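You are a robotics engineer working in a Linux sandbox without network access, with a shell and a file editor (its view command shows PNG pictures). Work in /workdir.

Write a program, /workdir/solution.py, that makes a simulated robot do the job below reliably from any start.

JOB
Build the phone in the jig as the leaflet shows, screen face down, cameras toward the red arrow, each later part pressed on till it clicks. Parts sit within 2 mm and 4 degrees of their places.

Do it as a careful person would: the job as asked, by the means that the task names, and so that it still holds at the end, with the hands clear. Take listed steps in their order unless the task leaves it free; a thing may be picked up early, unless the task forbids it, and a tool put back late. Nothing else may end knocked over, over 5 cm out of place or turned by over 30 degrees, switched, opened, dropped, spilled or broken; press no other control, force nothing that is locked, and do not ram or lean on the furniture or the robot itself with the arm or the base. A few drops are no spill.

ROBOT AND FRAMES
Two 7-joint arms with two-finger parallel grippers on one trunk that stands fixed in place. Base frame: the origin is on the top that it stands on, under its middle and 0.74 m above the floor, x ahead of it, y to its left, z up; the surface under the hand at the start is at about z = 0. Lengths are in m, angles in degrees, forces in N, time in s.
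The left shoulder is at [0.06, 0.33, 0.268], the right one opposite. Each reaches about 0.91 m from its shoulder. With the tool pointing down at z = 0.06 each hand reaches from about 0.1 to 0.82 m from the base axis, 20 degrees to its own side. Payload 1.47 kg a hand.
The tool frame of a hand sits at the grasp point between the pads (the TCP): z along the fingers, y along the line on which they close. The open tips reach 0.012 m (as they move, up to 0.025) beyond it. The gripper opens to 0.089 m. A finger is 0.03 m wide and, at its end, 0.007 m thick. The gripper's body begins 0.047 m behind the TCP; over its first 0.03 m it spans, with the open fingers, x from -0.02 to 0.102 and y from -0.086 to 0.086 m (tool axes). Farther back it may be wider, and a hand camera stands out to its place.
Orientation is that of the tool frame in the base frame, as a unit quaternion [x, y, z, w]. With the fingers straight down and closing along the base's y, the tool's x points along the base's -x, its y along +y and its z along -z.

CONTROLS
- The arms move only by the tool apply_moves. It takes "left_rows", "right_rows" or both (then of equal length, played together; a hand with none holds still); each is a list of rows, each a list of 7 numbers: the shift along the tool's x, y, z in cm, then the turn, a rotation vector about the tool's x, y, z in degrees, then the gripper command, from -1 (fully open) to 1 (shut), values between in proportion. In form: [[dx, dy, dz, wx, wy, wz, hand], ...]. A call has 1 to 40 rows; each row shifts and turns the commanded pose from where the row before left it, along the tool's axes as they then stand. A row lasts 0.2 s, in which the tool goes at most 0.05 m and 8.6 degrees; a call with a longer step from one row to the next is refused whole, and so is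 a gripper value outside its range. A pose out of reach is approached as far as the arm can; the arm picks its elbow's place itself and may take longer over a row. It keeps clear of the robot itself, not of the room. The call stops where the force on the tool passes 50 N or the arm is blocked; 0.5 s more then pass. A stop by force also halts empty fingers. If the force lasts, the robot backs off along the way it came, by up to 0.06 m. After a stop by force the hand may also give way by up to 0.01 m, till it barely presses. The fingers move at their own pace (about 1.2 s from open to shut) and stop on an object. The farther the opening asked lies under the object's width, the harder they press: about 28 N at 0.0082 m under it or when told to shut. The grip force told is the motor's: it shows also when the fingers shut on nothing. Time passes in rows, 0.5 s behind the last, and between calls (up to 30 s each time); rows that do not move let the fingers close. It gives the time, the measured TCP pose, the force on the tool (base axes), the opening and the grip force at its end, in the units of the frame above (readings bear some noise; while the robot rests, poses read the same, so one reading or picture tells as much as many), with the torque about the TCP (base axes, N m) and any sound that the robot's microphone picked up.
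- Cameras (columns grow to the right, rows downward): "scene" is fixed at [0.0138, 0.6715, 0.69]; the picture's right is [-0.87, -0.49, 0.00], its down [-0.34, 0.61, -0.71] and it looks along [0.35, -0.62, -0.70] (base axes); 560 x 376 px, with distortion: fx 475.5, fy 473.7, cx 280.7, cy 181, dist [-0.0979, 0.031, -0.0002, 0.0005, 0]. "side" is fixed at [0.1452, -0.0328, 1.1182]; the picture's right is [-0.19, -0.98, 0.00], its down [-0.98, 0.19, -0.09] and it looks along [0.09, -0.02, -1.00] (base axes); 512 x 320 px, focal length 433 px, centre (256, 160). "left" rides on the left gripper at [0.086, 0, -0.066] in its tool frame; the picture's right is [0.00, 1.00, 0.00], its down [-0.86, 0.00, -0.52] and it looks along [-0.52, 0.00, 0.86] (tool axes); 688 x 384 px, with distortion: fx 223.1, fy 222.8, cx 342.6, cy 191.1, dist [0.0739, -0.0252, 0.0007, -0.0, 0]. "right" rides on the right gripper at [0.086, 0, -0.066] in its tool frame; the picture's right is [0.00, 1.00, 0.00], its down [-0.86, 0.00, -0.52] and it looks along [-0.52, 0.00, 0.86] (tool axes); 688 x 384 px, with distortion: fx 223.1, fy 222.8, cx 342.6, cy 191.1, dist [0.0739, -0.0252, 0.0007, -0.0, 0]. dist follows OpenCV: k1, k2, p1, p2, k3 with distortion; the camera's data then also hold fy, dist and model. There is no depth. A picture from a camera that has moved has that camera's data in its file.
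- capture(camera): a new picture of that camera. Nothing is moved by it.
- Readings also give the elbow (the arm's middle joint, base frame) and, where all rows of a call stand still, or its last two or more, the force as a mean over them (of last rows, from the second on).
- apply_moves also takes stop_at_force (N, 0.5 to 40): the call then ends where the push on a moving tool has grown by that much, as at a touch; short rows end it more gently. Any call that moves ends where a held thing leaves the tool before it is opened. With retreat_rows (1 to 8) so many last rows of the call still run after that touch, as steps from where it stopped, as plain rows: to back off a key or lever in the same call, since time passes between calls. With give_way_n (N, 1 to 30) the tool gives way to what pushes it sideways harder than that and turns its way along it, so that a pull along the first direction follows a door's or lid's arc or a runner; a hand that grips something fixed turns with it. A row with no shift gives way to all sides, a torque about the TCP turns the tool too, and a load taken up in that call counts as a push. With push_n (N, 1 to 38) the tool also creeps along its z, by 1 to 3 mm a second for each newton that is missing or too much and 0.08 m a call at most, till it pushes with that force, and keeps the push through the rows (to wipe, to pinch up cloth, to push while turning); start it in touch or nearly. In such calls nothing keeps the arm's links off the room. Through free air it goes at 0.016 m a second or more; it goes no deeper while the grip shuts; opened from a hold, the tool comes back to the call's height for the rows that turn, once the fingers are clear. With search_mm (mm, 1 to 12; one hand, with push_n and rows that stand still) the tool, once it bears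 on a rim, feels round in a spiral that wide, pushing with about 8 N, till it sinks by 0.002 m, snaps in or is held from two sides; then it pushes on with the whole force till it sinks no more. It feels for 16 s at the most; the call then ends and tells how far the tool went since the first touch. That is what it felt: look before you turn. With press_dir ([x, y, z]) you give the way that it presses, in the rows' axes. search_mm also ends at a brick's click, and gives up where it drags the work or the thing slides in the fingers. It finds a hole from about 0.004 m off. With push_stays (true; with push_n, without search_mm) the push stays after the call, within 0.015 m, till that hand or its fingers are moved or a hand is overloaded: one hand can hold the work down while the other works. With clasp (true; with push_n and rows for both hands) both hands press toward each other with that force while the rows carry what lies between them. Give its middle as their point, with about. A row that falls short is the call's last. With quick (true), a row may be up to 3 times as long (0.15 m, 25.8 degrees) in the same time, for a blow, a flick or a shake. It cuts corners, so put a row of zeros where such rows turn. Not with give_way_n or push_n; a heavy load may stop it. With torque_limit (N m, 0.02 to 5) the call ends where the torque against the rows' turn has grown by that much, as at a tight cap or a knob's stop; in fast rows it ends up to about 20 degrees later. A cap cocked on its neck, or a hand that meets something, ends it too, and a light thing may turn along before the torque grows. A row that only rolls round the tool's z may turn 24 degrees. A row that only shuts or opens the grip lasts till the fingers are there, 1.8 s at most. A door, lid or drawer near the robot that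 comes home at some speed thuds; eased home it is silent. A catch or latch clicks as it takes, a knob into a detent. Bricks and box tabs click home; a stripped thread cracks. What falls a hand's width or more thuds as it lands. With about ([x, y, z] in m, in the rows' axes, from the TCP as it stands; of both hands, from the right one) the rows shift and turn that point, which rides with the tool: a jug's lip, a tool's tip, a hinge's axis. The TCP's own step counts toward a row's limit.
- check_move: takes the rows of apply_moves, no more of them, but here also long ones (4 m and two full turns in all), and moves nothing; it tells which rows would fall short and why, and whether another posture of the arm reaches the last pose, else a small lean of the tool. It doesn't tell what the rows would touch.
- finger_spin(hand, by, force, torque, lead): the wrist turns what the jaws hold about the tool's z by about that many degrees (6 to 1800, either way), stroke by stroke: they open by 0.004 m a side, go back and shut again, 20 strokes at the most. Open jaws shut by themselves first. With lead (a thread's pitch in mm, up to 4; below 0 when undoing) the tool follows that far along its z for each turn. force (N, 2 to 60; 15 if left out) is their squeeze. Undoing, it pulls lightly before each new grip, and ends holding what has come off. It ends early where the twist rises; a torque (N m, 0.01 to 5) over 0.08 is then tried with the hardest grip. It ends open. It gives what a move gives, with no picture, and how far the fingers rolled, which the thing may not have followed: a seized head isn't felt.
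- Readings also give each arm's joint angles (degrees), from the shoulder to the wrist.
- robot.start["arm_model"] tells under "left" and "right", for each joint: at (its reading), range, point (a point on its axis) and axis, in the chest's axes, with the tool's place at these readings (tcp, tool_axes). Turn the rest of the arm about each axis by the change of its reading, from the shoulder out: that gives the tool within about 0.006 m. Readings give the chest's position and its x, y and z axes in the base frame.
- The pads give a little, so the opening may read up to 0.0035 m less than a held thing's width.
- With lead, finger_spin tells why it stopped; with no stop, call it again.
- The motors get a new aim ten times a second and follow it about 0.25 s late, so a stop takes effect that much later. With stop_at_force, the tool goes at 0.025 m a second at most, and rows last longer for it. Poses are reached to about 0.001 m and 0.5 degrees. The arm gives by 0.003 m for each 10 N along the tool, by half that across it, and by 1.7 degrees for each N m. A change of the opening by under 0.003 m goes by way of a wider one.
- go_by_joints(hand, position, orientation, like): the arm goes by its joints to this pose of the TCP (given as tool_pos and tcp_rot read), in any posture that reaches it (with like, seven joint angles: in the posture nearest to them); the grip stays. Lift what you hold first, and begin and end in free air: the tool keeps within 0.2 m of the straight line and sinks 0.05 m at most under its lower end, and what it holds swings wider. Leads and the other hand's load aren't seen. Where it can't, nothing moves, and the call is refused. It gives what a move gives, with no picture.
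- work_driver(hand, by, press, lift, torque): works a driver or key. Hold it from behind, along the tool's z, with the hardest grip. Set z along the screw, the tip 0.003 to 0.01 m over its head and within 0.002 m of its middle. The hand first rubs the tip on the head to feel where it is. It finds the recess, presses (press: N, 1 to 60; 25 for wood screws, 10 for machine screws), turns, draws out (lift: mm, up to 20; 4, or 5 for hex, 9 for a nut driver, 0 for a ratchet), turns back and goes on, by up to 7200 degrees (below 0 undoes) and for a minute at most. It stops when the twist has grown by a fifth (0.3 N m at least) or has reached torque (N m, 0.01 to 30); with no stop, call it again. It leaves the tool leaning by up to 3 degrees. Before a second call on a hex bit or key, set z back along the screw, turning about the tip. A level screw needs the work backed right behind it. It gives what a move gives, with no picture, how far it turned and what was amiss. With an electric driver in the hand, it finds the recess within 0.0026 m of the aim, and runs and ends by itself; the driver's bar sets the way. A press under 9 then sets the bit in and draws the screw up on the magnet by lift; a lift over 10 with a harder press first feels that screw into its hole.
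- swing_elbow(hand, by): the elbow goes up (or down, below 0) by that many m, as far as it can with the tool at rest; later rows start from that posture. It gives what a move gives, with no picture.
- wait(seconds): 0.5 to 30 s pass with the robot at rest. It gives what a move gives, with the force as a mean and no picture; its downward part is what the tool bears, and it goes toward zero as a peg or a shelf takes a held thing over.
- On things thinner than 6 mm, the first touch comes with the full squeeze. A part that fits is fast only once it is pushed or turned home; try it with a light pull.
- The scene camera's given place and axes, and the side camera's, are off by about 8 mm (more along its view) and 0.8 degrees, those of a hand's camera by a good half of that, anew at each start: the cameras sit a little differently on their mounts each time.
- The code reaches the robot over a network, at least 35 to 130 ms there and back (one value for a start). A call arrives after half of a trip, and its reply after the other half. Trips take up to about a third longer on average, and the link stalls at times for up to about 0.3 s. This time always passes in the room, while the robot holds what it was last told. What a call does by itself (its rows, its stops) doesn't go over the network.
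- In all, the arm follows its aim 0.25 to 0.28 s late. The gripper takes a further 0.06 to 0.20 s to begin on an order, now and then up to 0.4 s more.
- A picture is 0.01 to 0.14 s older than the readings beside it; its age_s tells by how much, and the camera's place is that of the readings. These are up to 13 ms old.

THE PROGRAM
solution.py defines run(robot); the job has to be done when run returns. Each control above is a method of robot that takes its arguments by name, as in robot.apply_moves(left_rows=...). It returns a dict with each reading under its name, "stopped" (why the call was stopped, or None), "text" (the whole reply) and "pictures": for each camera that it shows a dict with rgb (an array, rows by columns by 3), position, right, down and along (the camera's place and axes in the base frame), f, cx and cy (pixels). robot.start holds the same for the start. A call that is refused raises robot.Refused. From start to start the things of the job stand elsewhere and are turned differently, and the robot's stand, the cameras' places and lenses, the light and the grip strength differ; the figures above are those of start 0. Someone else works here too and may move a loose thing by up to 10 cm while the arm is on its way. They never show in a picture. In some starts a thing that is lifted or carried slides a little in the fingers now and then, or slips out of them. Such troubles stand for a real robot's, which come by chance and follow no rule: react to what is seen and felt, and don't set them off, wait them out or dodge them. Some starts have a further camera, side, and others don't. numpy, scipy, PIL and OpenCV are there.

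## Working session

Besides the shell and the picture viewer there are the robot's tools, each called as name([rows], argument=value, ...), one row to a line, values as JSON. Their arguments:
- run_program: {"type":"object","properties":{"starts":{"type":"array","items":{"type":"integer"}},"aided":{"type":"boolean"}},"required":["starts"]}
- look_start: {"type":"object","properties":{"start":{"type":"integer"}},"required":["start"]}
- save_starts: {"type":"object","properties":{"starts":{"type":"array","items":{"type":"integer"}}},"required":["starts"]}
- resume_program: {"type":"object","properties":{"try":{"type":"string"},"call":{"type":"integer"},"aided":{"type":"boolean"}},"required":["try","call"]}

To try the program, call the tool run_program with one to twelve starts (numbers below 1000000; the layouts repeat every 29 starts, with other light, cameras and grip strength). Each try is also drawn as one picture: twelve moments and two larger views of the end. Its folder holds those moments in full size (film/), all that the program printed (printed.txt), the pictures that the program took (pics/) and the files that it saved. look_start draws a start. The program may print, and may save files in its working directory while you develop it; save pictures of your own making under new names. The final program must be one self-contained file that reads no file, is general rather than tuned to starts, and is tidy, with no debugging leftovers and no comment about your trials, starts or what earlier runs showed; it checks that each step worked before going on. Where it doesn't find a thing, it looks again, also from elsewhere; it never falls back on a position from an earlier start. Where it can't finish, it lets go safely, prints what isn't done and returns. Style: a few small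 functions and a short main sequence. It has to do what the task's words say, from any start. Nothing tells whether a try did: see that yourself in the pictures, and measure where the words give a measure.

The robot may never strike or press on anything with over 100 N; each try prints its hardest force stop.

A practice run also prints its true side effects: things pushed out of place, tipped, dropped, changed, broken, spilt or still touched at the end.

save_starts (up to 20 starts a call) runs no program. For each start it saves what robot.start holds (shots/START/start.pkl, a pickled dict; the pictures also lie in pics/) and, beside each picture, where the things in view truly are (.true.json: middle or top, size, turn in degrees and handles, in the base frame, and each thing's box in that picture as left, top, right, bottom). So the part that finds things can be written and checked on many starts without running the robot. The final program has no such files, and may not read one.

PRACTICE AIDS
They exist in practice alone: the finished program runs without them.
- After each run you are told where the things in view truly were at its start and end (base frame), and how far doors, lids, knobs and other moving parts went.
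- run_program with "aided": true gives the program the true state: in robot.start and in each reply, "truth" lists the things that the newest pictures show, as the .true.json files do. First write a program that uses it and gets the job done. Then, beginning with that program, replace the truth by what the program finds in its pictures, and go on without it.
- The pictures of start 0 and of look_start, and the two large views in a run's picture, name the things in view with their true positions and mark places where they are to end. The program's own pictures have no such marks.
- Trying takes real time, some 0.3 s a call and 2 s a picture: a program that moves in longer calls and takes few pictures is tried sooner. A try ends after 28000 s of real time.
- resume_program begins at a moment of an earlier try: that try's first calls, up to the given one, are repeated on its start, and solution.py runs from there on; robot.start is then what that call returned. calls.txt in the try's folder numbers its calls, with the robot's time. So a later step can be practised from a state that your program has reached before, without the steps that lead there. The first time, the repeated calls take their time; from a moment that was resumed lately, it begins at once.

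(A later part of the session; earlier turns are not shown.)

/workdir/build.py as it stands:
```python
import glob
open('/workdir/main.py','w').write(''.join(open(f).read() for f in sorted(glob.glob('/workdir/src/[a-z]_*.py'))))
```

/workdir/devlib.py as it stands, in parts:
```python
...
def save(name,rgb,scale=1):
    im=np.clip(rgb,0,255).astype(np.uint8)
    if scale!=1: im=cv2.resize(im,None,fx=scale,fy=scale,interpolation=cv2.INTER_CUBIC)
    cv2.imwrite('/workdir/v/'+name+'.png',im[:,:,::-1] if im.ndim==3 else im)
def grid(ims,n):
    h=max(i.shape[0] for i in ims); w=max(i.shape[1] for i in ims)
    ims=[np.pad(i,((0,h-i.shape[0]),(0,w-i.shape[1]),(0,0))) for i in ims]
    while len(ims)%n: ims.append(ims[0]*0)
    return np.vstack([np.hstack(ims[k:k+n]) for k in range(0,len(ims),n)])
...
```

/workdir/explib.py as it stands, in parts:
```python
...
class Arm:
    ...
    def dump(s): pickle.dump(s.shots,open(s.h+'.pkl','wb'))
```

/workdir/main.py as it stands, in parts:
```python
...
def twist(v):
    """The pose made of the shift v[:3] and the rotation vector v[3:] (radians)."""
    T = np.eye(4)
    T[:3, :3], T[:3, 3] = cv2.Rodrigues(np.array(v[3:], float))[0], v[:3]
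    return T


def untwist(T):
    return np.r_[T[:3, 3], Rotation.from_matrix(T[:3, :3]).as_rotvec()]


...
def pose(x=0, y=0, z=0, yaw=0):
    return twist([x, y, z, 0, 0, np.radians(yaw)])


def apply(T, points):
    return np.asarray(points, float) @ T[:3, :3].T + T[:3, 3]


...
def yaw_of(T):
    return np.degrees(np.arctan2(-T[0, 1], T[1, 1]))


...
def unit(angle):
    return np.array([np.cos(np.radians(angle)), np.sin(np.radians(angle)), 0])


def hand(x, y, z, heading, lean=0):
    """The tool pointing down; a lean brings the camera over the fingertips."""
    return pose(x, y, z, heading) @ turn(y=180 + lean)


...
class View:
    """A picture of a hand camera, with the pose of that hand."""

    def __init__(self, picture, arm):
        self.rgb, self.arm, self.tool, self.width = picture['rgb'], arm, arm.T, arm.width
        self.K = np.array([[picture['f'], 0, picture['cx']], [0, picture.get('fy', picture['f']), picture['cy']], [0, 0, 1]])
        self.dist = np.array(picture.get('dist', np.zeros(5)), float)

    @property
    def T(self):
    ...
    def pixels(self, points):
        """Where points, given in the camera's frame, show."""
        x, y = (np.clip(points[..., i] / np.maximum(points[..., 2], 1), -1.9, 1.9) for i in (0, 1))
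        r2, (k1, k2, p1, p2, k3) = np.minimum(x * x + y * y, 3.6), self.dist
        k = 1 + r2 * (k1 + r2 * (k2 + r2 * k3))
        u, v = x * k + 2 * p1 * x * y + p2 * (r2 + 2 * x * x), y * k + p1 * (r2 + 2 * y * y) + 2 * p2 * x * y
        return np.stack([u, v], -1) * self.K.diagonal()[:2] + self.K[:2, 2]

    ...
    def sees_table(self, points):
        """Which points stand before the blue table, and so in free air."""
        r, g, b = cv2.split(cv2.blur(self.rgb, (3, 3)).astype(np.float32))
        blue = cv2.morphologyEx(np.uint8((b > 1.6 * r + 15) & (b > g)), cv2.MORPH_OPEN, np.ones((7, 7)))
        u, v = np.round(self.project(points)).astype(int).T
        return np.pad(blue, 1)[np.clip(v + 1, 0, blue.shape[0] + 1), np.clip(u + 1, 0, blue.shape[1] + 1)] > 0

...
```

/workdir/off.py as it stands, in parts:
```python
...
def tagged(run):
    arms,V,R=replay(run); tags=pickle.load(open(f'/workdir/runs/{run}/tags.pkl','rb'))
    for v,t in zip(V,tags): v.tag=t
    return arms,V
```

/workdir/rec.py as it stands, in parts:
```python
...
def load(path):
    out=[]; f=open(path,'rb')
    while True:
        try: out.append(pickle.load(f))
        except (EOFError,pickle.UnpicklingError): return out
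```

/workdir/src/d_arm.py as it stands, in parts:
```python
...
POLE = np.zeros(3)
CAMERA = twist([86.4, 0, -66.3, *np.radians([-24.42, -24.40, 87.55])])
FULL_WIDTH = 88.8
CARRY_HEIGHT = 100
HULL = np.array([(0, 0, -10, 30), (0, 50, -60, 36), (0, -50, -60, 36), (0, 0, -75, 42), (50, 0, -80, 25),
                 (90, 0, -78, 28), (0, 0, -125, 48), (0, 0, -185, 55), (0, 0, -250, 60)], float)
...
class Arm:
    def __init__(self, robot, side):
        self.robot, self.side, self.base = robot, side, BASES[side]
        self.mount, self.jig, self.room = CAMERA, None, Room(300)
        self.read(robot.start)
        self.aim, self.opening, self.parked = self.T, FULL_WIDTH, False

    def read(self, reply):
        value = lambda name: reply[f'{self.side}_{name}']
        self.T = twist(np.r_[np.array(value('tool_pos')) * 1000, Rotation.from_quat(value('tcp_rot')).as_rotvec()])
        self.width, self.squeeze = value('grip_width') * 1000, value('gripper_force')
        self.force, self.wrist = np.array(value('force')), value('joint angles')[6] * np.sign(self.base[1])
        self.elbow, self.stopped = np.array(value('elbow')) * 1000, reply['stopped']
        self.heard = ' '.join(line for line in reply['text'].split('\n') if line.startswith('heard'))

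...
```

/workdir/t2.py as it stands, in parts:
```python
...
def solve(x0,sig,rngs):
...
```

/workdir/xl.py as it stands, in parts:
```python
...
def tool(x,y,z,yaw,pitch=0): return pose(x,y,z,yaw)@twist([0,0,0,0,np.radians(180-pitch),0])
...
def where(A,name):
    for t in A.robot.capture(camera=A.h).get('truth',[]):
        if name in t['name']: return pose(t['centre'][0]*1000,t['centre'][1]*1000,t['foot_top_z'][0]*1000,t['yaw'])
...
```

View /workdir/v/a.png

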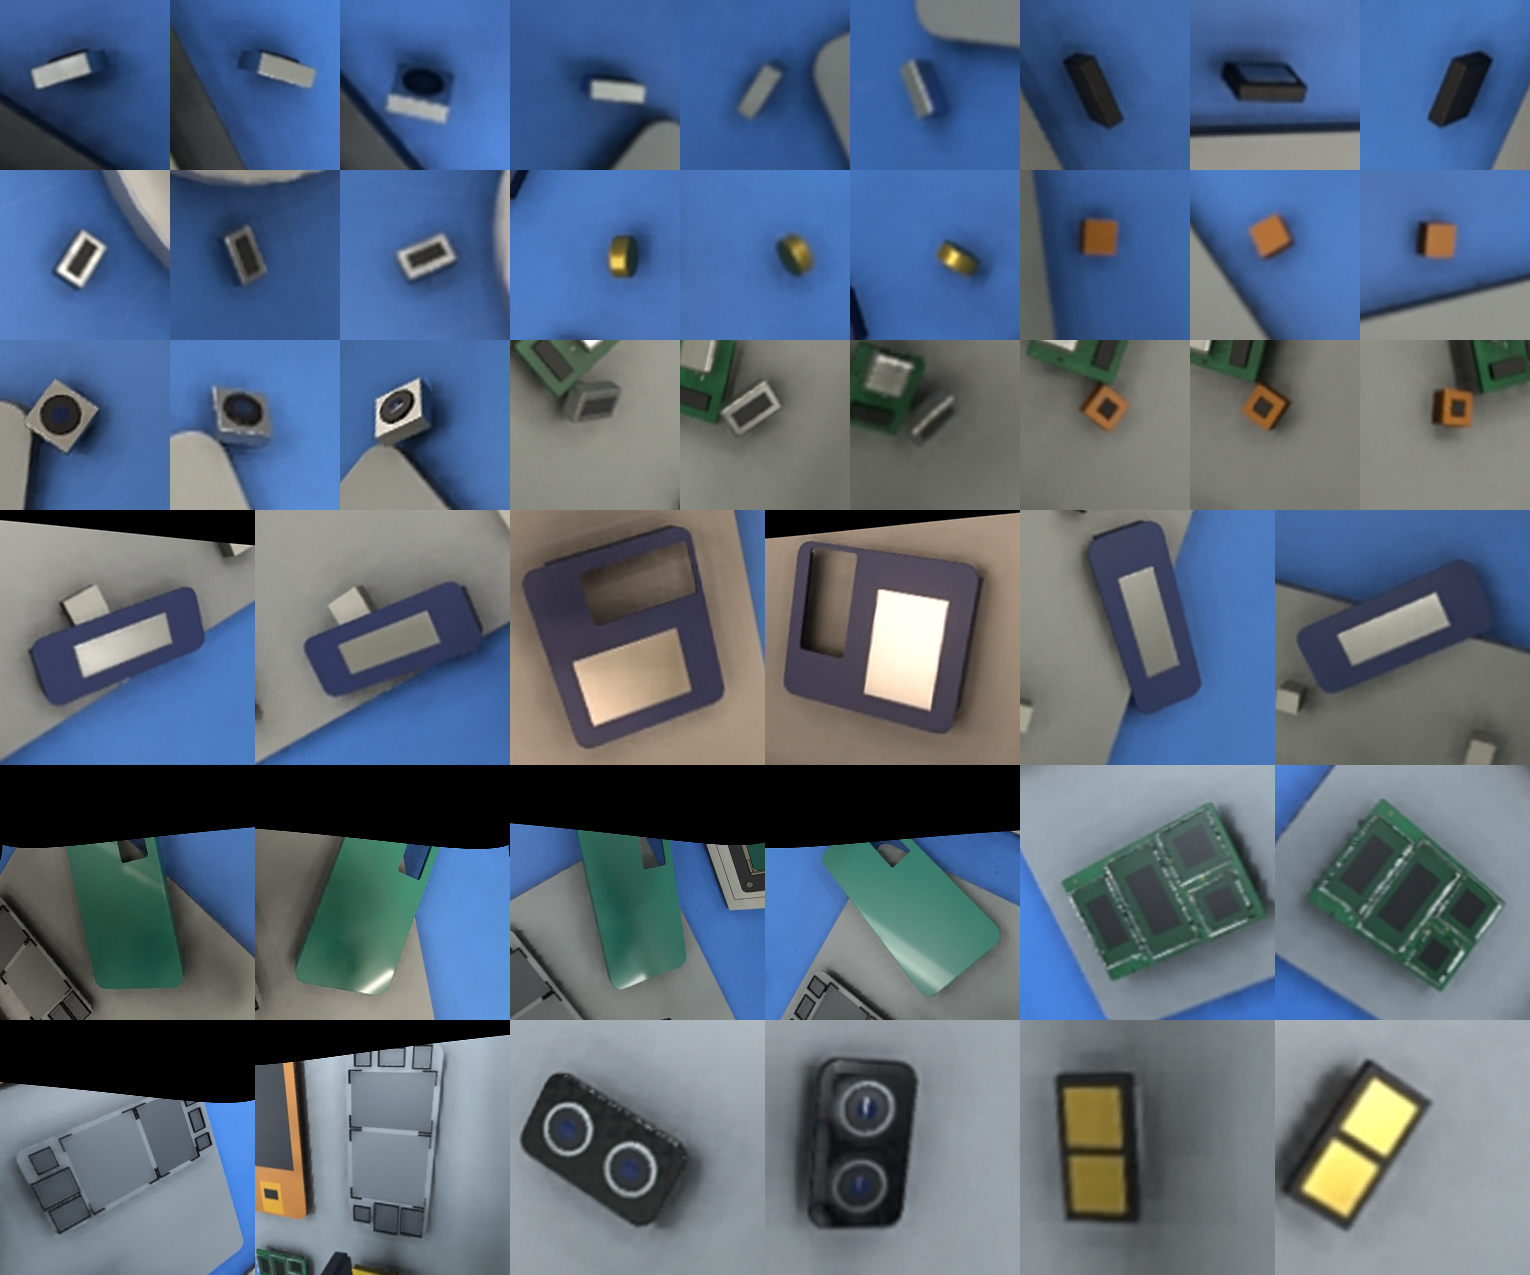

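```bash
cd /workdir; cat > src/b_view.py <<'E'

# ---------------------------------------------------------------- pictures

def blur(image, sigma):
    return cv2.GaussianBlur(image, (0, 0), sigma, borderType=cv2.BORDER_REPLICATE).reshape(image.shape)


def tip_depth(width):
    """How far the fingertips reach beyond the tool's origin at this opening."""
    return np.sqrt(55 ** 2 - (width / 2 - 9) ** 2) - 29.8


class View:
    """A picture of a hand camera, with the pose of that hand."""

    def __init__(self, picture, arm):
        self.rgb, self.arm, self.tool, self.width = picture['rgb'], arm, arm.T, arm.width
        self.focal = np.array([picture['f'], picture.get('fy', picture['f'])])
        self.centre = np.array([picture['cx'], picture['cy']])
        self.dist = np.array(picture.get('dist', np.zeros(5)), float)

    @property
    def T(self):
        return self.tool @ self.arm.mount

    def pixels(self, points):
        """Where points, given in the camera's frame, show."""
        x, y = (np.clip(points[..., i] / np.maximum(points[..., 2], 1), -1.9, 1.9) for i in (0, 1))
        r2, (k1, k2, p1, p2, k3) = np.minimum(x * x + y * y, 3.6), self.dist
        k = 1 + r2 * (k1 + r2 * (k2 + r2 * k3))
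        u, v = x * k + 2 * p1 * x * y + p2 * (r2 + 2 * x * x), y * k + p1 * (r2 + 2 * y * y) + 2 * p2 * x * y
        return np.stack([u, v], -1) * self.focal + self.centre

    def project(self, points):
        return self.pixels(apply(inv(self.T), points))

    def rays(self, pixels):
        matrix = np.vstack([np.c_[np.diag(self.focal), self.centre], [0, 0, 1]])
        flat = cv2.undistortPoints(np.array(pixels, float).reshape(-1, 1, 2), matrix, self.dist)[:, 0]
        return np.c_[flat, np.ones(len(flat))]

    def sight(self, point):
        return (self.T[:3, 3] - point) / norm(self.T[:3, 3] - point)

    def unhidden(self):
        """1 where the fingers are not in the way."""
        mask, gap = np.ones(self.rgb.shape[:2], np.float32), self.width / 2
        for side in (1, -1):
            for ys, zs in (((gap - 0.5, gap + 13), (-35, 0.5)), ((max(gap - 25, 0), gap + 30), (-70, -40))):
                corners = [(x, side * y, tip_depth(self.width) + z) for x, y, z in product((-16, 16), ys, zs)]
                hull = cv2.convexHull(self.pixels(apply(inv(self.arm.mount), corners)).round().astype(np.int32))
                cv2.fillConvexPoly(mask, hull, 0)
        return mask

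    def sees_table(self, points):
        """Which points stand before the blue table, and so in free air."""
        r, g, b = cv2.split(cv2.blur(self.rgb, (3, 3)).astype(np.float32))
        blue = cv2.morphologyEx(np.uint8((b > 1.4 * r + 10) & (b > g)), cv2.MORPH_OPEN, np.ones((7, 7)))
        u, v = np.round(self.project(points)).astype(int).T
        return np.pad(blue, 1)[np.clip(v + 1, 0, blue.shape[0] + 1), np.clip(u + 1, 0, blue.shape[1] + 1)] > 0


# ---------------------------------------------------------------- painted models

def box(x, y, length, width, bottom, top, colour, radius=0):
    """An upright prism: its outline, two levels and a colour. With no height it is a printed patch."""
    angles = np.linspace(0, 90, 5) if radius else [0]
    outline = [(np.array([x + sx * (length / 2 - radius), y + sy * (width / 2 - radius)]) + radius * unit(90 * k + a)[:2])
               for k, (sx, sy) in enumerate([(1, 1), (-1, 1), (-1, -1), (1, -1)]) for a in angles]
    return np.array(outline), bottom, top, colour


def disc(x, y, diameter, bottom, top, colour):
    return box(x, y, diameter, diameter, bottom, top, colour, diameter / 2)


def prism_faces(outline, bottom, top):
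    """Corners and outward normal of each face."""
    low, high = (np.c_[outline, np.full(len(outline), z)] for z in (bottom, top))
    yield high, np.array([0, 0, 1.])
    if top > bottom:
        yield low, np.array([0, 0, -1.])
        for a, b in zip(range(len(low)), np.roll(range(len(low)), -1)):
            if norm(low[b] - low[a]) > 0.01:
                yield np.array([low[a], low[b], high[b], high[a]]), np.cross(low[b] - low[a], [0, 0, 1]) / norm(low[b] - low[a])


class Model:
    """Prisms, listed from the bottom up. Faces of one colour that look the same way share a shade;
    shade 0 is the background, which also shows through patches without colour."""

    def __init__(self, *prisms):
        self.shades, faces = [None], []
        for k, (outline, bottom, top, colour) in enumerate(prisms):
            for corners, normal in prism_faces(outline, bottom, top):
                axis = np.argmax(np.abs(normal))
                shade = colour and (colour, axis, normal[axis] > 0)
                self.shades += [shade] * (shade not in self.shades)
                rim = np.vstack([np.linspace(a, b, int(norm(b - a) / 15) + 1, endpoint=False)
                                 for a, b in zip(corners, np.roll(corners, -1, 0))])
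                faces.append((rim, normal, normal @ corners[0], self.shades.index(shade), k))
        rims, *rest = zip(*faces)
        self.points, self.ends = np.vstack(rims), np.cumsum([0] + [len(rim) for rim in rims])
        self.normals, self.offsets, self.shade, self.owner = map(np.array, rest)
        self.spans = np.array([[*outline.min(0), bottom, *outline.max(0), top] for outline, bottom, top, _ in prisms])
        self.size = np.ptp(self.points, axis=0)
        self.middle = self.points.min(0) + self.size / 2

    def paint(self, pixels, eye, shape):
        """The number of the face, counted from 1, that each pixel shows."""
        low, high = self.spans[:, :3], self.spans[:, 3:]
        level = low[:, 2] if eye[2] > 0 else -high[:, 2]
        nearness = np.where(high[:, 2] > low[:, 2], -norm((np.clip(eye, low, high) - eye)[:, :2], axis=1), -1e5)
        order = np.lexsort((np.abs(self.normals[:, 2]), self.owner, nearness[self.owner], level[self.owner]))
        image, pixels = np.zeros(shape, np.uint16), np.round(pixels * 16).astype(np.int32)
        for k in order[(self.normals @ eye > self.offsets)[order]]:
            cv2.fillPoly(image, [pixels[self.ends[k]:self.ends[k + 1]]], int(k) + 1, cv2.LINE_8, 4)
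        return image


class Patch:
    """The piece of a picture round a model, to be compared with a painting of that model."""
    FINE = 4

    def __init__(self, model, view, T, coarse=1, soft=0.5):
        self.model, self.view, self.soft = model, view, soft
        pixels, frame = view.project(apply(T, model.points)), np.array(view.rgb.shape[1::-1])
        self.step = step = int(coarse * np.ceil(np.sqrt(np.prod(np.ptp(pixels, axis=0)) + 1) / 140))
        self.corner = np.clip(pixels.min(0) - 8 * step, 0, frame - 5 * step).astype(int)
        (left, top), (w, h) = self.corner, np.clip((np.minimum(pixels.max(0) + 8 * step, frame) - self.corner) // step, 4, None).astype(int)
        crop = lambda image: cv2.resize(np.float32(image[top:top + h * step, left:left + w * step]), (w, h), interpolation=cv2.INTER_AREA)
        self.image = blur(crop(view.rgb), soft)
        self.usable = cv2.erode(crop(view.unhidden()), np.ones((3, 3))) > 0.99
        self.cells = np.arange(h * self.FINE)[:, None] // self.FINE * w + np.arange(w * self.FINE) // self.FINE
        self.rays = view.rays(np.dstack(np.meshgrid(range(w), range(h))) * step + self.corner + (step - 1) / 2).reshape(h, w, 3)

    def cover(self, C):
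        """The share that each shade has of each pixel; C is the model's pose in the camera's frame."""
        model, count = self.model, len(self.model.shades)
        pixels = (self.view.pixels(apply(C, model.points)) - self.corner + 0.5) * self.FINE / self.step - 0.5
        self.faces = model.paint(pixels, inv(C)[:3, 3], self.cells.shape)
        cover = np.bincount((self.cells * count + np.r_[0, model.shade][self.faces]).ravel(), minlength=self.usable.size * count)
        cover = cover.reshape(*self.usable.shape, count).astype(np.float32) / self.FINE ** 2
        return blur(cover, np.hypot(self.view.arm.blur / self.step, self.soft))

    def smooth(self, image, weight, sigma):
        weight = np.float32(weight)[..., None]
        return blur(image * weight, sigma) / (blur(weight, sigma) + 1e-9)

    def detail(self, image):
        return image - self.smooth(image, self.usable, 3)

    def compare(self, C):
        """Chooses the colours that suit the picture best, and finds what the painting leaves unexplained."""
        cover = self.cover(C)
        outside, self.shares = cover[..., :1], cover[..., 1:]
        ground = self.smooth(self.image, (outside[..., 0] > 0.97) * self.usable + 1e-4, 2.5)
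        own, details = self.image - outside * ground, self.detail(self.shares)
        self.edges = (blur(np.abs(details).sum(2), 1) > 0.04) & self.usable
        a, b, flat = details[self.edges], self.detail(own)[self.edges], self.shares[self.usable]
        self.weights, anchor = np.ones(len(a), np.float32), 0.01 * np.eye(a.shape[1])
        for _ in range(2):
            self.colours = np.float32(solve(a.T * self.weights @ a + 0.01 * flat.T @ flat + anchor,
                                            a.T * self.weights @ b + 0.01 * flat.T @ own[self.usable] + anchor.sum(1)[:, None] * self.image.mean((0, 1))))
            self.errors = b - a @ self.colours
            squares = (self.errors ** 2).sum(1)
            self.weights = 1 / (1 + squares / (6 * np.median(np.r_[squares, 0]) + 20))
        self.painting = self.detail(self.shares @ self.colours + outside * ground)
        self.variance = 10 * np.mean(np.r_[self.weights * squares, 10])

    def slopes(self, C):
        """How the painting changes with a small twist of the model in its own frame."""
        model, back = self.model, inv(C)
        eye, ways, faces = back[:3, 3], self.rays @ back[:3, :3].T, self.faces[2::self.FINE, 2::self.FINE].astype(int) - 1
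        depth = (model.offsets[faces] - model.normals[faces] @ eye) / np.minimum((model.normals[faces] * ways).sum(2), -1e-3)
        farthest = apply(C, model.points)[:, 2].max()
        depth = cv2.erode(np.where(faces < 0, farthest, np.minimum(depth, farthest)), np.ones((3, 3)))
        depth = np.where(depth < farthest, depth, cv2.erode(depth, np.ones((7, 7))))[self.edges, None]
        points, rays, slopes = eye + ways[self.edges] * depth, self.rays[self.edges], 0
        for axis in (0, 1):
            flow = (C[axis, :3] - rays[:, axis, None] * C[2, :3]) * self.view.focal[axis] / self.step / np.maximum(depth, 10)
            gradient = cv2.Sobel(self.painting, -1, 1 - axis, axis, ksize=1)[self.edges] / 2
            slopes = slopes - gradient[:, :, None] * np.c_[flow, np.cross(points, flow)][:, None]
        return slopes

    def equations(self, T):
        C = inv(self.view.T) @ T
        self.compare(C)
        slopes = self.slopes(C)
        weighted = (slopes * self.weights[:, None, None]).reshape(-1, 6).T / self.variance
        return weighted @ slopes.reshape(-1, 6), weighted @ self.errors.ravel()


def adjoint(T):
    return np.block([[T[:3, :3], np.cross(T[:3, 3], T[:3, :3], axis=0)], [np.zeros((3, 3)), T[:3, :3]]])


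def fit(model, views, T, spread, stages=((1, 1.2, 4), (1, 0.5, 4)), mount_spread=None):
    """The pose near T at which the model explains the pictures best; spread tells how far it may be off
    along and about its own axes. With mount_spread the camera's place on the hand is fitted as well."""
    arm, first, first_mount = views[0].arm, T, views[0].arm.mount
    stiffness = 1 / (np.r_[spread, mount_spread or [1e-4] * 6] * np.tile(np.repeat([1, np.pi / 180], 3), 2)) ** 2
    for coarse, soft, rounds in stages:
        patches = [Patch(model, view, T, coarse, soft) for view in views]
        for _ in range(rounds):
            H, g = np.diag(stiffness), -stiffness * np.r_[untwist(inv(first) @ T), untwist(inv(first_mount) @ arm.mount)]
            for patch in patches:
                own, pull = patch.equations(T)
                link = np.hstack([np.eye(6), -adjoint(inv(T) @ patch.view.T)])
                H, g = H + link.T @ own @ link, g + link.T @ pull
            change = solve(H, g)
            T = T @ twist(change[:6])
            if mount_spread:
                arm.mount = arm.mount @ twist(change[6:])
    return T, patches
E
sed -i 's/self.mount, self.jig, self.room = CAMERA, None, Room(300)/self.mount, self.blur, self.jig, self.room = CAMERA, 0.8, None, None/' src/d_arm.py
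cat > src/c_parts.py <<'E'

# ---------------------------------------------------------------- the parts

CORNERS = list(product((1, -1), (1, -1)))
JIG = Model(box(0, 0, 175, 95.4, 0, 5.6, 'slate', 6), (np.array([(-70.2, 0), (-84.8, 10.8), (-84.8, -10.8)]), 5.6, 5.6, 'red'),
            box(0, 0, 133, 67.2, 5.6, 13.9, 'cream'),
            *[box(a * 64.2, b * 23.1, 3.6, 19.7, 13.9, 18.2, 'cream stop') for a, b in CORNERS],
            *[box(a * 56.1, b * 31.2, 19.7, 3.6, 13.9, 18.2, 'cream stop') for a, b in CORNERS])
E
python build.py; cat > t15.py <<'E'
from off import *
import os
J=pickle.load(open('jigs.pkl','rb'))
for run in sorted(os.path.basename(r) for r in glob.glob('runs/02[01]_*')):
    arms,V=tagged(run); _,x,y,_=J[int(run.split('start')[1])]; out={}
    for h,a in arms.items():
        S=[v for v in V if v.tag=='jig' and v.arm is a]; t=time.time()
        T,ps=fit(JIG,S,pose(x,y,0,-90),[15,15,3,.5,.5,5],((4,1.5,6),(2,1.2,4),(1,1,3)),[5,5,5,.6,.6,.6])
        res=[]
        for b in (.4,.6,.8,1,1.2,1.5):
            a.blur=b; ps=[Patch(JIG,v,T) for v in S]; [p.compare(inv(p.view.T)@T) for p in ps]; res.append((np.mean([np.log(p.variance) for p in ps]),b))
        a.blur=min(res)[1]
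        T,ps=fit(JIG,S,T,[15,15,3,.5,.5,5],((1,.5,4),),[5,5,5,.6,.6,.6])
        u=untwist(inv(CAMERA)@a.mount); out[h]=(T,a.mount,a.blur)
        e=np.array([fit(JIG,[v],T,[1,1,1e-3,1e-3,1e-3,1e-3],((1,.5,3),))[0][:2,3]-T[:2,3] for v in S])
        print(run,h[0],len(S),T[:3,3],'%.2f'%yaw_of(T),np.degrees(T[:2,2]),u[:3],'b',a.blur,'e %.2f'%np.abs(e).max(),'%.1fs'%(time.time()-t))
    pickle.dump(out,open(f'runs/{run}/cal.pkl','wb'))
E
export OMP_NUM_THREADS=1 OPENBLAS_NUM_THREADS=1; python t15.py
```

```text
020_start0 l 5 [262.93 -19.89   0.26] -90.01 [ 0.09 -0.02] [ 0.4  -5.18 -4.03] b 0.6 e 0.44 3.1s
020_start0 r 4 [263.45 -20.07   0.1 ] -89.89 [ 0.17 -0.15] [ 4.9  -2.78 -4.33] b 0.8 e 0.16 3.0s
020_start19 l 5 [213.27  80.21  -0.69] -90.08 [0.34 0.  ] [ 2.76  1.45 -2.29] b 1.2 e 0.18 3.1s
020_start19 r 4 [212.75  80.    -0.56] -89.86 [-0.09 -0.2 ] [ 2.18  1.12 11.6 ] b 0.6 e 0.11 2.7s
020_start24 l 5 [312.95 130.01   0.92] -90.08 [-0.19 -0.12] [ 0.24  1.93 -2.52] b 1 e 0.42 4.1s
020_start24 r 5 [313.01 130.06  -0.2 ] -89.97 [-0.04  0.04] [ 2.06  1.51 -7.18] b 1 e 0.34 3.9s
020_start6 l 5 [313.15  30.15  -0.23] -90.11 [ 0.09 -0.03] [-3.37  1.72  2.95] b 1 e 0.24 2.9s
020_start6 r 5 [313.09  30.21   0.33] -90.01 [ 0.03 -0.09] [ 0.03 -0.71 -6.23] b 1 e 0.29 3.4s
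021_start1 l 5 [312.9   30.06  -0.05] -89.95 [-0.16 -0.08] [-1.38 -1.47 12.36] b 0.8 e 0.33 3.2s
021_start1 r 5 [313.    29.97  -0.04] -89.89 [ 0.01 -0.09] [-2.49  2.83 -4.32] b 0.8 e 0.16 3.3s
021_start14 l 5 [313.19 130.01   0.66] -90.20 [0.19 0.02] [ 0.14  2.2  -5.6 ] b 1 e 0.15 2.8s
021_start14 r 5 [313.15 130.08   0.77] -90.03 [0.18 0.14] [-0.5  -3.02 -2.12] b 1 e 0.34 3.1s
021_start16 l 5 [312.95  30.04   0.84] -90.12 [-0.19 -0.05] [8.36 0.07 0.1 ] b 1 e 0.27 2.3s
021_start16 r 5 [313.03  30.1    0.38] -89.90 [-0.01  0.06] [-3.28 -0.2  -1.53] b 1.2 e 0.49 3.2s
021_start18 l 5 [312.88  29.86   1.21] -90.35 [-0.04  0.01] [-2.6  -2.04  6.51] b 1 e 0.37 2.8s
021_start18 r 5 [313.09  30.25   0.67] -89.83 [-0.08  0.12] [ 2.98  1.46 -5.72] b 1 e 0.25 2.8s
021_start2 l 5 [313.06 229.77  -0.56] -90.01 [-0.02 -0.27] [4.45 1.48 5.29] b 1.2 e 0.91 3.3s
021_start2 r 4 [312.79 229.78   0.85] -89.80 [ 0.07 -0.31] [ 3.59  2.96 11.01] b 1.2 e 0.41 2.8s
021_start20 l 5 [263.05  80.2    1.13] -90.24 [0.   0.07] [ 1.84 -4.61  4.91] b 0.8 e 0.38 3.3s
021_start20 r 5 [263.06  80.15   0.33] -89.99 [-0.    0.05] [ 1.84 -4.24 -2.51] b 1.2 e 0.26 3.2s
021_start26 l 5 [312.87  30.14   0.26] -90.01 [-0.15  0.17] [-6.62 -0.86  0.68] b 0.8 e 0.22 3.3s
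021_start26 r 5 [313.11  30.23   0.36] -89.84 [-0.08 -0.07] [-0.67  2.77 -9.56] b 0.8 e 0.18 2.9s
021_start28 l 5 [313.    30.04   1.01] -89.95 [-0.26 -0.04] [-1.48 -0.64  4.82] b 1 e 0.65 3.2s
021_start28 r 5 [312.91  30.5    0.72] -89.84 [ 0.   -0.08] [ 4.32 -0.2   1.76] b 1.5 e 0.35 3.4s
021_start3 l 5 [313.03  30.2    0.34] -89.99 [-0.02  0.05] [0.86 3.66 5.06] b 0.8 e 0.36 3.1s
021_start3 r 5 [312.94  30.35   0.49] -89.88 [0.   0.03] [ 4.13 -0.7   3.71] b 1 e 0.24 3.3s
021_start7 l 5 [312.92  30.1    0.61] -90.04 [-0.24  0.1 ] [ 1.66  5.17 -0.32] b 1.2 e 0.27 3.2s
021_start7 r 5 [313.2   30.43   0.38] -89.94 [-0.17  0.12] [3.1  3.61 0.83] b 1 e 0.32 3.4s
```

```bash
cd /workdir; export OMP_NUM_THREADS=1 OPENBLAS_NUM_THREADS=1; cat >> off.py <<'E'
def calibrated(run):
    arms,V=tagged(run)
    for h,(T,X,b) in pickle.load(open(f'/workdir/runs/{run}/cal.pkl','rb')).items(): arms[h].jig,arms[h].mount,arms[h].blur=T,X,b
    return arms,V
def overlay(p,scale=3):
    im=np.zeros_like(p.image); im[p.edges]=p.errors
    return cv2.resize(np.hstack([p.image,p.shares@p.colours,128+3*im]).clip(0,255).astype(np.uint8),None,fx=scale,fy=scale,interpolation=cv2.INTER_NEAREST)
E
cat > t16.py <<'E'
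from off import *
ims=[]
for run,h in (('021_start2','left'),('021_start18','left'),('020_start19','right'),('021_start28','left')):
    arms,V=calibrated(run); a=arms[h]; S=[v for v in V if v.tag=='jig' and v.arm is a]; X=a.mount
    for k in (.99,.995,1,1.005,1.01):
        for v in S: v.focal=v.focal*k
        a.mount=X; T,ps=fit(JIG,S,a.jig,[15,15,3,.5,.5,5],((1,.8,5),),[5,5,5,.6,.6,.6])
        print(run,k,T[:3,3],untwist(inv(CAMERA)@a.mount)[:3],'%.3f'%np.mean([np.log(p.variance) for p in ps]))
        if k==1 and len(ims)<4: ims+=[overlay(p,2) for p in ps[:4]]
        for v in S: v.focal=v.focal/k
    for v in S:
        T=fit(JIG,[v],a.jig,[3,3,3,1,1,1],((1,.5,4),))[0]; u=untwist(inv(a.jig)@T); print('    ',u[:3],np.degrees(u[3:]))
devlib.save('a',devlib.grid(ims,2))
E
python t16.py; python - <<'E'
import sys; sys.path.insert(0,'/workdir')
import rec
R=rec.load('/workdir/runs/021_start2/rec.pkl')
k=[i for i,r in enumerate(R) if r[0]=='capture'][7]
print(R[k-1][2]['text'][:420]); print({a:b for a,b in list(R[k][2]['pictures'].values())[0].items() if a!='rgb'})
E
```

```text
021_start2 0.99 [313.05 230.06   0.21] [3.63 2.54 5.26] 5.933
021_start2 0.995 [313.07 230.04   0.13] [3.84 2.33 4.67] 5.907
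021_start2 1 [313.1  230.01  -0.03] [3.98 2.07 4.14] 5.903
021_start2 1.005 [313.11 230.02  -0.17] [4.08 1.79 3.58] 5.906
021_start2 1.01 [313.11 229.98  -0.34] [4.3  1.6  3.19] 5.932
     [-0.28  0.35  1.51] [-0.02 -0.22 -0.08]
     [-0.29 -0.1   0.62] [0.8  0.04 0.11]
     [-0.46  0.63  1.21] [-0.06 -0.4  -0.07]
     [ 0.   -0.25  1.83] [ 0.15 -0.03 -0.2 ]
     [-0.35  0.25  1.38] [-0.14 -0.3  -0.08]
021_start18 0.99 [312.9   29.74   1.62] [-2.67 -2.26  7.58] 5.756
021_start18 0.995 [312.89  29.83   1.37] [-2.63 -2.24  7.02] 5.738
021_start18 1 [312.87  29.88   1.2 ] [-2.54 -2.06  6.56] 5.716
021_start18 1.005 [312.85  29.93   0.99] [-2.54 -2.26  5.95] 5.744
021_start18 1.01 [312.84  29.98   0.77] [-2.41 -2.25  5.42] 5.737
     [-0.13  0.31  0.89] [-0.14 -0.12  0.22]
     [ 0.03 -0.51  0.24] [-0.03  0.28  0.08]
     [0.46 0.34 0.5 ] [ 0.08 -0.36  0.23]
     [ 0.17 -0.23  1.12] [-0.09  0.13  0.21]
     [-0.63  0.35 -0.62] [ 0.02 -1.73 -0.16]
020_start19 0.99 [212.8   80.01  -0.55] [ 2.53  1.08 12.93] 5.877
020_start19 0.995 [212.76  80.    -0.68] [ 2.37  0.95 12.29] 5.866
020_start19 1 [212.75  79.99  -0.69] [ 2.19  1.   11.61] 5.871
020_start19 1.005 [212.75  79.99  -0.72] [ 2.11  1.1  10.95] 5.885
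020_start19 1.01 [212.74  80.    -0.82] [ 1.9   0.91 10.29] 5.877
     [-0.42  0.67  1.55] [-0.52 -0.09 -0.09]
     [-0.42  0.29  0.91] [ 0.55 -0.18  0.06]
     [0.87 0.13 1.9 ] [ 0.23 -0.06 -0.13]
     [ 0.1  -0.59  0.99] [-0.06  0.15  0.17]
021_start28 0.99 [313.04  29.91   1.34] [-1.48 -1.    5.82] 5.912
021_start28 0.995 [313.01  29.95   1.14] [-1.49 -0.91  5.29] 5.895
021_start28 1 [312.98  29.97   1.  ] [-1.46 -0.75  4.78] 5.880
021_start28 1.005 [312.97  30.03   0.8 ] [-1.44 -0.71  4.28] 5.857
021_start28 1.01 [312.94  30.05   0.59] [-1.39 -0.64  3.8 ] 5.848
     [-0.43  0.16  1.61] [-0.15  0.18  0.07]
     [ 0.81 -0.07  0.59] [-0.26  0.59 -0.05]
     [ 0.98  0.03 -0.08] [-0.65  0.4  -0.2 ]
     [ 0.43 -0.75  1.96] [-0.27 -0.09  0.11]
     [-1.08 -0.03  1.05] [-0.11 -0.53 -0.07]
time: 58.7
left_tool_pos: [0.2786, 0.2963, 0.0876]
left_tcp_rot: [-0.612, 0.791, 0.0, 0.0]
left_force: [-0.7, 0.1, -0.4]
left_torque: [-0.01, -0.01, 0.0]
left_grip_width: 0.0891
left_gripper_force: 0.0
left_joint angles: [145.6, 57.0, -125.8, 172.3, 50.6, 61.7, -131.9]
left_elbow: [-0.1056, 0.1648, 0.4534]
right_tool_pos: [0.2293, -0.6926, 0.3201]
right_tcp_rot: [-0.218, 0.976, 0.001, 0.001]
right_force: [-0.5, -0.4,
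{'position': array([0.2572, 0.2118, 0.1536]), 'right': array([-9.670e-01,  2.546e-01,  8.000e-04]), 'down': array([0.2186, 0.8283, 0.5159]), 'along': array([ 0.1306,  0.4991, -0.8566]), 'f': 223.1, 'cx': 342.6, 'cy': 191.1, 'fy': 222.8, 'dist': array([ 0.0739, -0.0252,  0.0007, -0.    ,  0.    ]), 'model': 'radial', 'age_s': 0.017}
```

View /workdir/v/a.png

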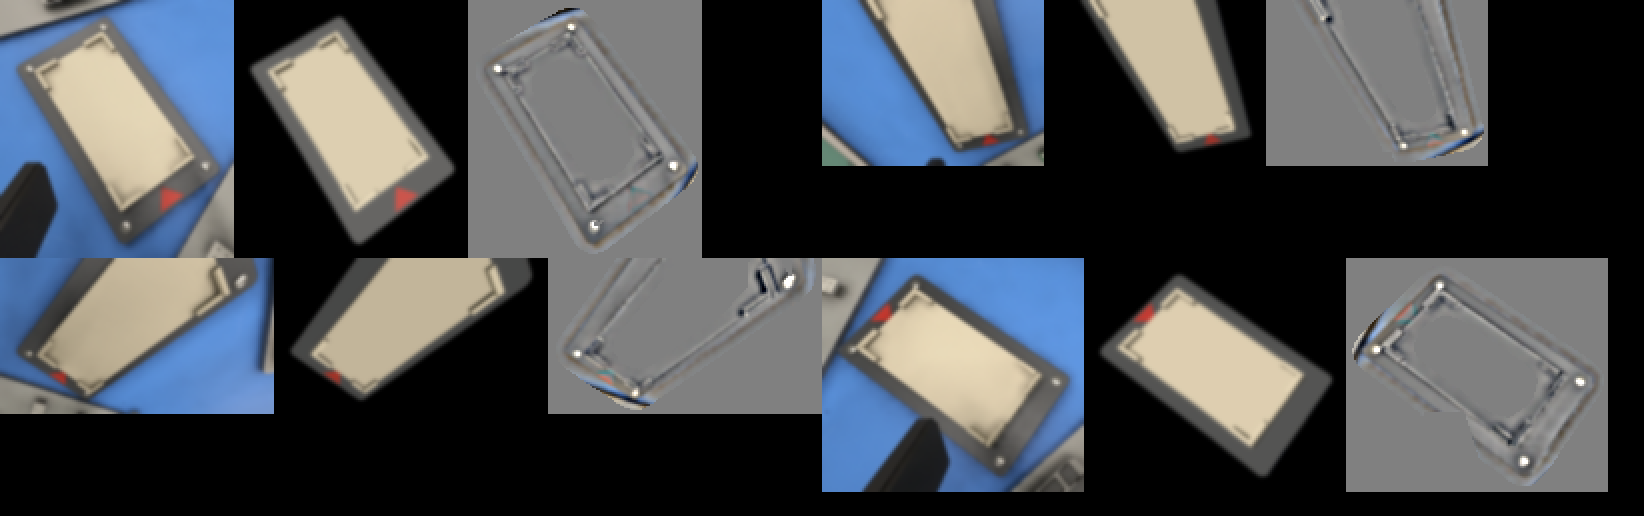

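```bash
cd /workdir; export OMP_NUM_THREADS=1 OPENBLAS_NUM_THREADS=1; python - <<'E'
f='src/b_view.py'; s=open(f).read()
s=s.replace("""        self.rgb, self.arm, self.tool, self.width = picture['rgb'], arm, arm.T, arm.width
""","""        self.rgb, self.arm, self.width, self.tool = picture['rgb'], arm, arm.width, arm.T.copy()
        axes = Rotation.from_matrix(np.array([picture['right'], picture['down'], picture['along']]).T)
        self.tool[:3, :3] = axes.as_matrix() @ CAMERA[:3, :3].T  # read more finely than the tool's own axes
""")
s=s.replace("def blur(image, sigma):","CAMERA = twist([86.4, 0, -66.3, *np.radians([-24.42, -24.40, 87.55])])\n\n\ndef blur(image, sigma):")
s=s.replace("+ 1) / 140))","+ 1) / 220))")
open(f,'w').write(s)
f='src/d_arm.py'; s=open(f).read()
s=s.replace("CAMERA = twist([86.4, 0, -66.3, *np.radians([-24.42, -24.40, 87.55])])\n","")
open(f,'w').write(s)
E
python build.py; cat > dims.py <<'E'
from off import *
def dimfit(factory,P,free,groups,rounds=4,h=.25,soft=.5,dsig=1.5):
    """groups: dicts with views,T,spread,mount(spread or None)"""
    P=dict(P); P0=dict(P); nd=len(free)
    for it in range(rounds):
        M=factory(**P); Mp=[(factory(**{**P,k:P[k]+h}),factory(**{**P,k:P[k]-h})) for k in free]
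        Hd=np.eye(nd)/dsig**2; gd=-Hd@np.array([P[k]-P0[k] for k in free]); keep=[]; lv=[]
        for G in groups:
            arm=G['views'][0].arm; G.setdefault('T0',G['T']); T=G['T']
            st=1/(np.r_[G['spread'],G.get('mount') or [1e-4]*6]*np.tile(np.repeat([1,np.pi/180],3),2))**2
            H=np.diag(np.r_[st,np.zeros(nd)]); g=np.r_[-st*np.r_[untwist(inv(G['T0'])@T),untwist(inv(CAMERA)@arm.mount) if G.get('mount') else np.zeros(6)],np.zeros(nd)]; G['ps']=[]
            for v in G['views']:
                p=Patch(M,v,T,1,soft); C=inv(v.T)@T; p.compare(C); J=p.slopes(C); cols=[J,-J@adjoint(inv(C))]; G['ps'].append(p); lv.append(np.log(p.variance))
                ground=p.smooth(p.image,(p.shares.sum(2)<.03)*p.usable+1e-4,2.5)
                for a,b in Mp:
                    p.model=a; A=p.cover(C); p.model=b; D=(A-p.cover(C))/(2*h)
                    cols.append(p.detail(D[...,1:]@p.colours+D[...,:1]*ground)[p.edges][:,:,None])
                p.model=M; J=np.concatenate(cols,2); Jw=(J*p.weights[:,None,None]).reshape(-1,12+nd).T/p.variance
                H+=Jw@J.reshape(-1,12+nd); g+=Jw@p.errors.ravel()
            Hi=inv(H[:12,:12]); Hd+=H[12:,12:]-H[12:,:12]@Hi@H[:12,12:]; gd+=g[12:]-H[12:,:12]@Hi@g[:12]; keep.append((G,arm,Hi,g[:12],H[:12,12:]))
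        d=np.clip(solve(Hd,gd),-1,1) if nd else np.zeros(0)
        for G,arm,Hi,g,B in keep:
            c=Hi@(g-B@d); G['T']=G['T']@twist(c[:6])
            if G.get('mount'): arm.mount=arm.mount@twist(c[6:])
        for j,k in enumerate(free): P[k]+=d[j]
    print('logvar %.3f'%np.mean(lv),', '.join('%s=%.2f'%(k,P[k]) for k in free))
    return P
E
cat > t17.py <<'E'
from dims import *
def jig(pl,pw,pz,pr,bl,bw,bz,wi,wj,wt,ww,wz,sx,sy,sd,sz,t0,t1,tw):
    return Model(box(0,0,pl,pw,0,pz,'slate',pr),(np.array([(t1,0),(t0,tw),(t0,-tw)]),pz,pz,'red'),box(0,0,bl,bw,pz,bz,'cream'),
      *[disc(a*sx,b*sy,sd,pz,sz,'silver') for a,b in CORNERS],
      *[box(a*(wi+wt/2),b*(wj+wt-ww/2),wt,ww,bz,wz,'cream stop') for a,b in CORNERS],*[box(a*(wi+wt-ww/2),b*(wj+wt/2),ww,wt,bz,wz,'cream stop') for a,b in CORNERS])
P=dict(pl=175,pw=95.4,pz=5.8,pr=6,bl=133,bw=67.2,bz=14,wi=62.4,wj=29.4,wt=3.6,ww=19.7,wz=18.2,sx=78,sy=38,sd=6.5,sz=7,t0=-84.8,t1=-70.2,tw=10.8)
groups=[]
for run in ('021_start1','021_start18','021_start26','020_start0'):
    arms,V=calibrated(run)
    print(np.degrees(np.array([untwist(inv(Rotation.from_quat([0,0,0,1]).as_matrix().tolist() and v.tool)@v.tool)[3:] for v in V[:1]])) if 0 else '',end='')
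    for a in arms.values():
        x,y=a.jig[:2,3]; groups.append(dict(views=[v for v in V if v.tag=='jig' and v.arm is a],T=pose(round((x-13)/50)*50+13,round((y-30)/50)*50+30,0,-90),spread=[.5,.5,.01,.01,.01,.3],mount=[5,5,8,.6,.6,.6]))
P=dimfit(jig,P,list(P),groups,rounds=4)
for G in groups: print(G['T'][:3,3],yaw_of(G['T']),untwist(inv(CAMERA)@G['views'][0].arm.mount)[:3])
devlib.save('a',devlib.grid([overlay(G['ps'][i],2) for G,i in ((groups[0],0),(groups[3],3))],1))
E
time python t17.py
```

```text
logvar 5.978 pl=175.39, pw=95.48, pz=5.89, pr=6.10, bl=133.13, bw=67.39, bz=14.03, wi=62.29, wj=29.36, wt=3.89, ww=19.84, wz=18.31, sx=77.84, sy=37.78, sd=5.75, sz=7.00, t0=-85.15, t1=-70.52, tw=10.95
[312.94  30.21  -0.01] -89.9981572080636 [-1.38 -0.81 12.07]
[313.02  30.2   -0.  ] -90.01525081578984 [-2.97  2.6  -4.57]
[312.99  29.71   0.01] -90.09486789842038 [-2.93 -2.86  6.59]
[312.93  29.85   0.01] -89.96989961732241 [ 2.62  1.18 -5.47]
[313.01  30.16  -0.01] -89.99184293317718 [-6.68 -0.58  0.68]
[313.18  30.3    0.01] -89.76037027204966 [-0.69  2.66 -9.68]
[262.96 -19.95   0.01] -90.00787849295041 [ 0.32 -5.24 -3.95]
[263.3  -19.94  -0.  ] -89.91503841420744 [ 4.09 -2.54 -4.63]
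real	1m56.300s
user	1m54.062s
sys	0m1.441s
```

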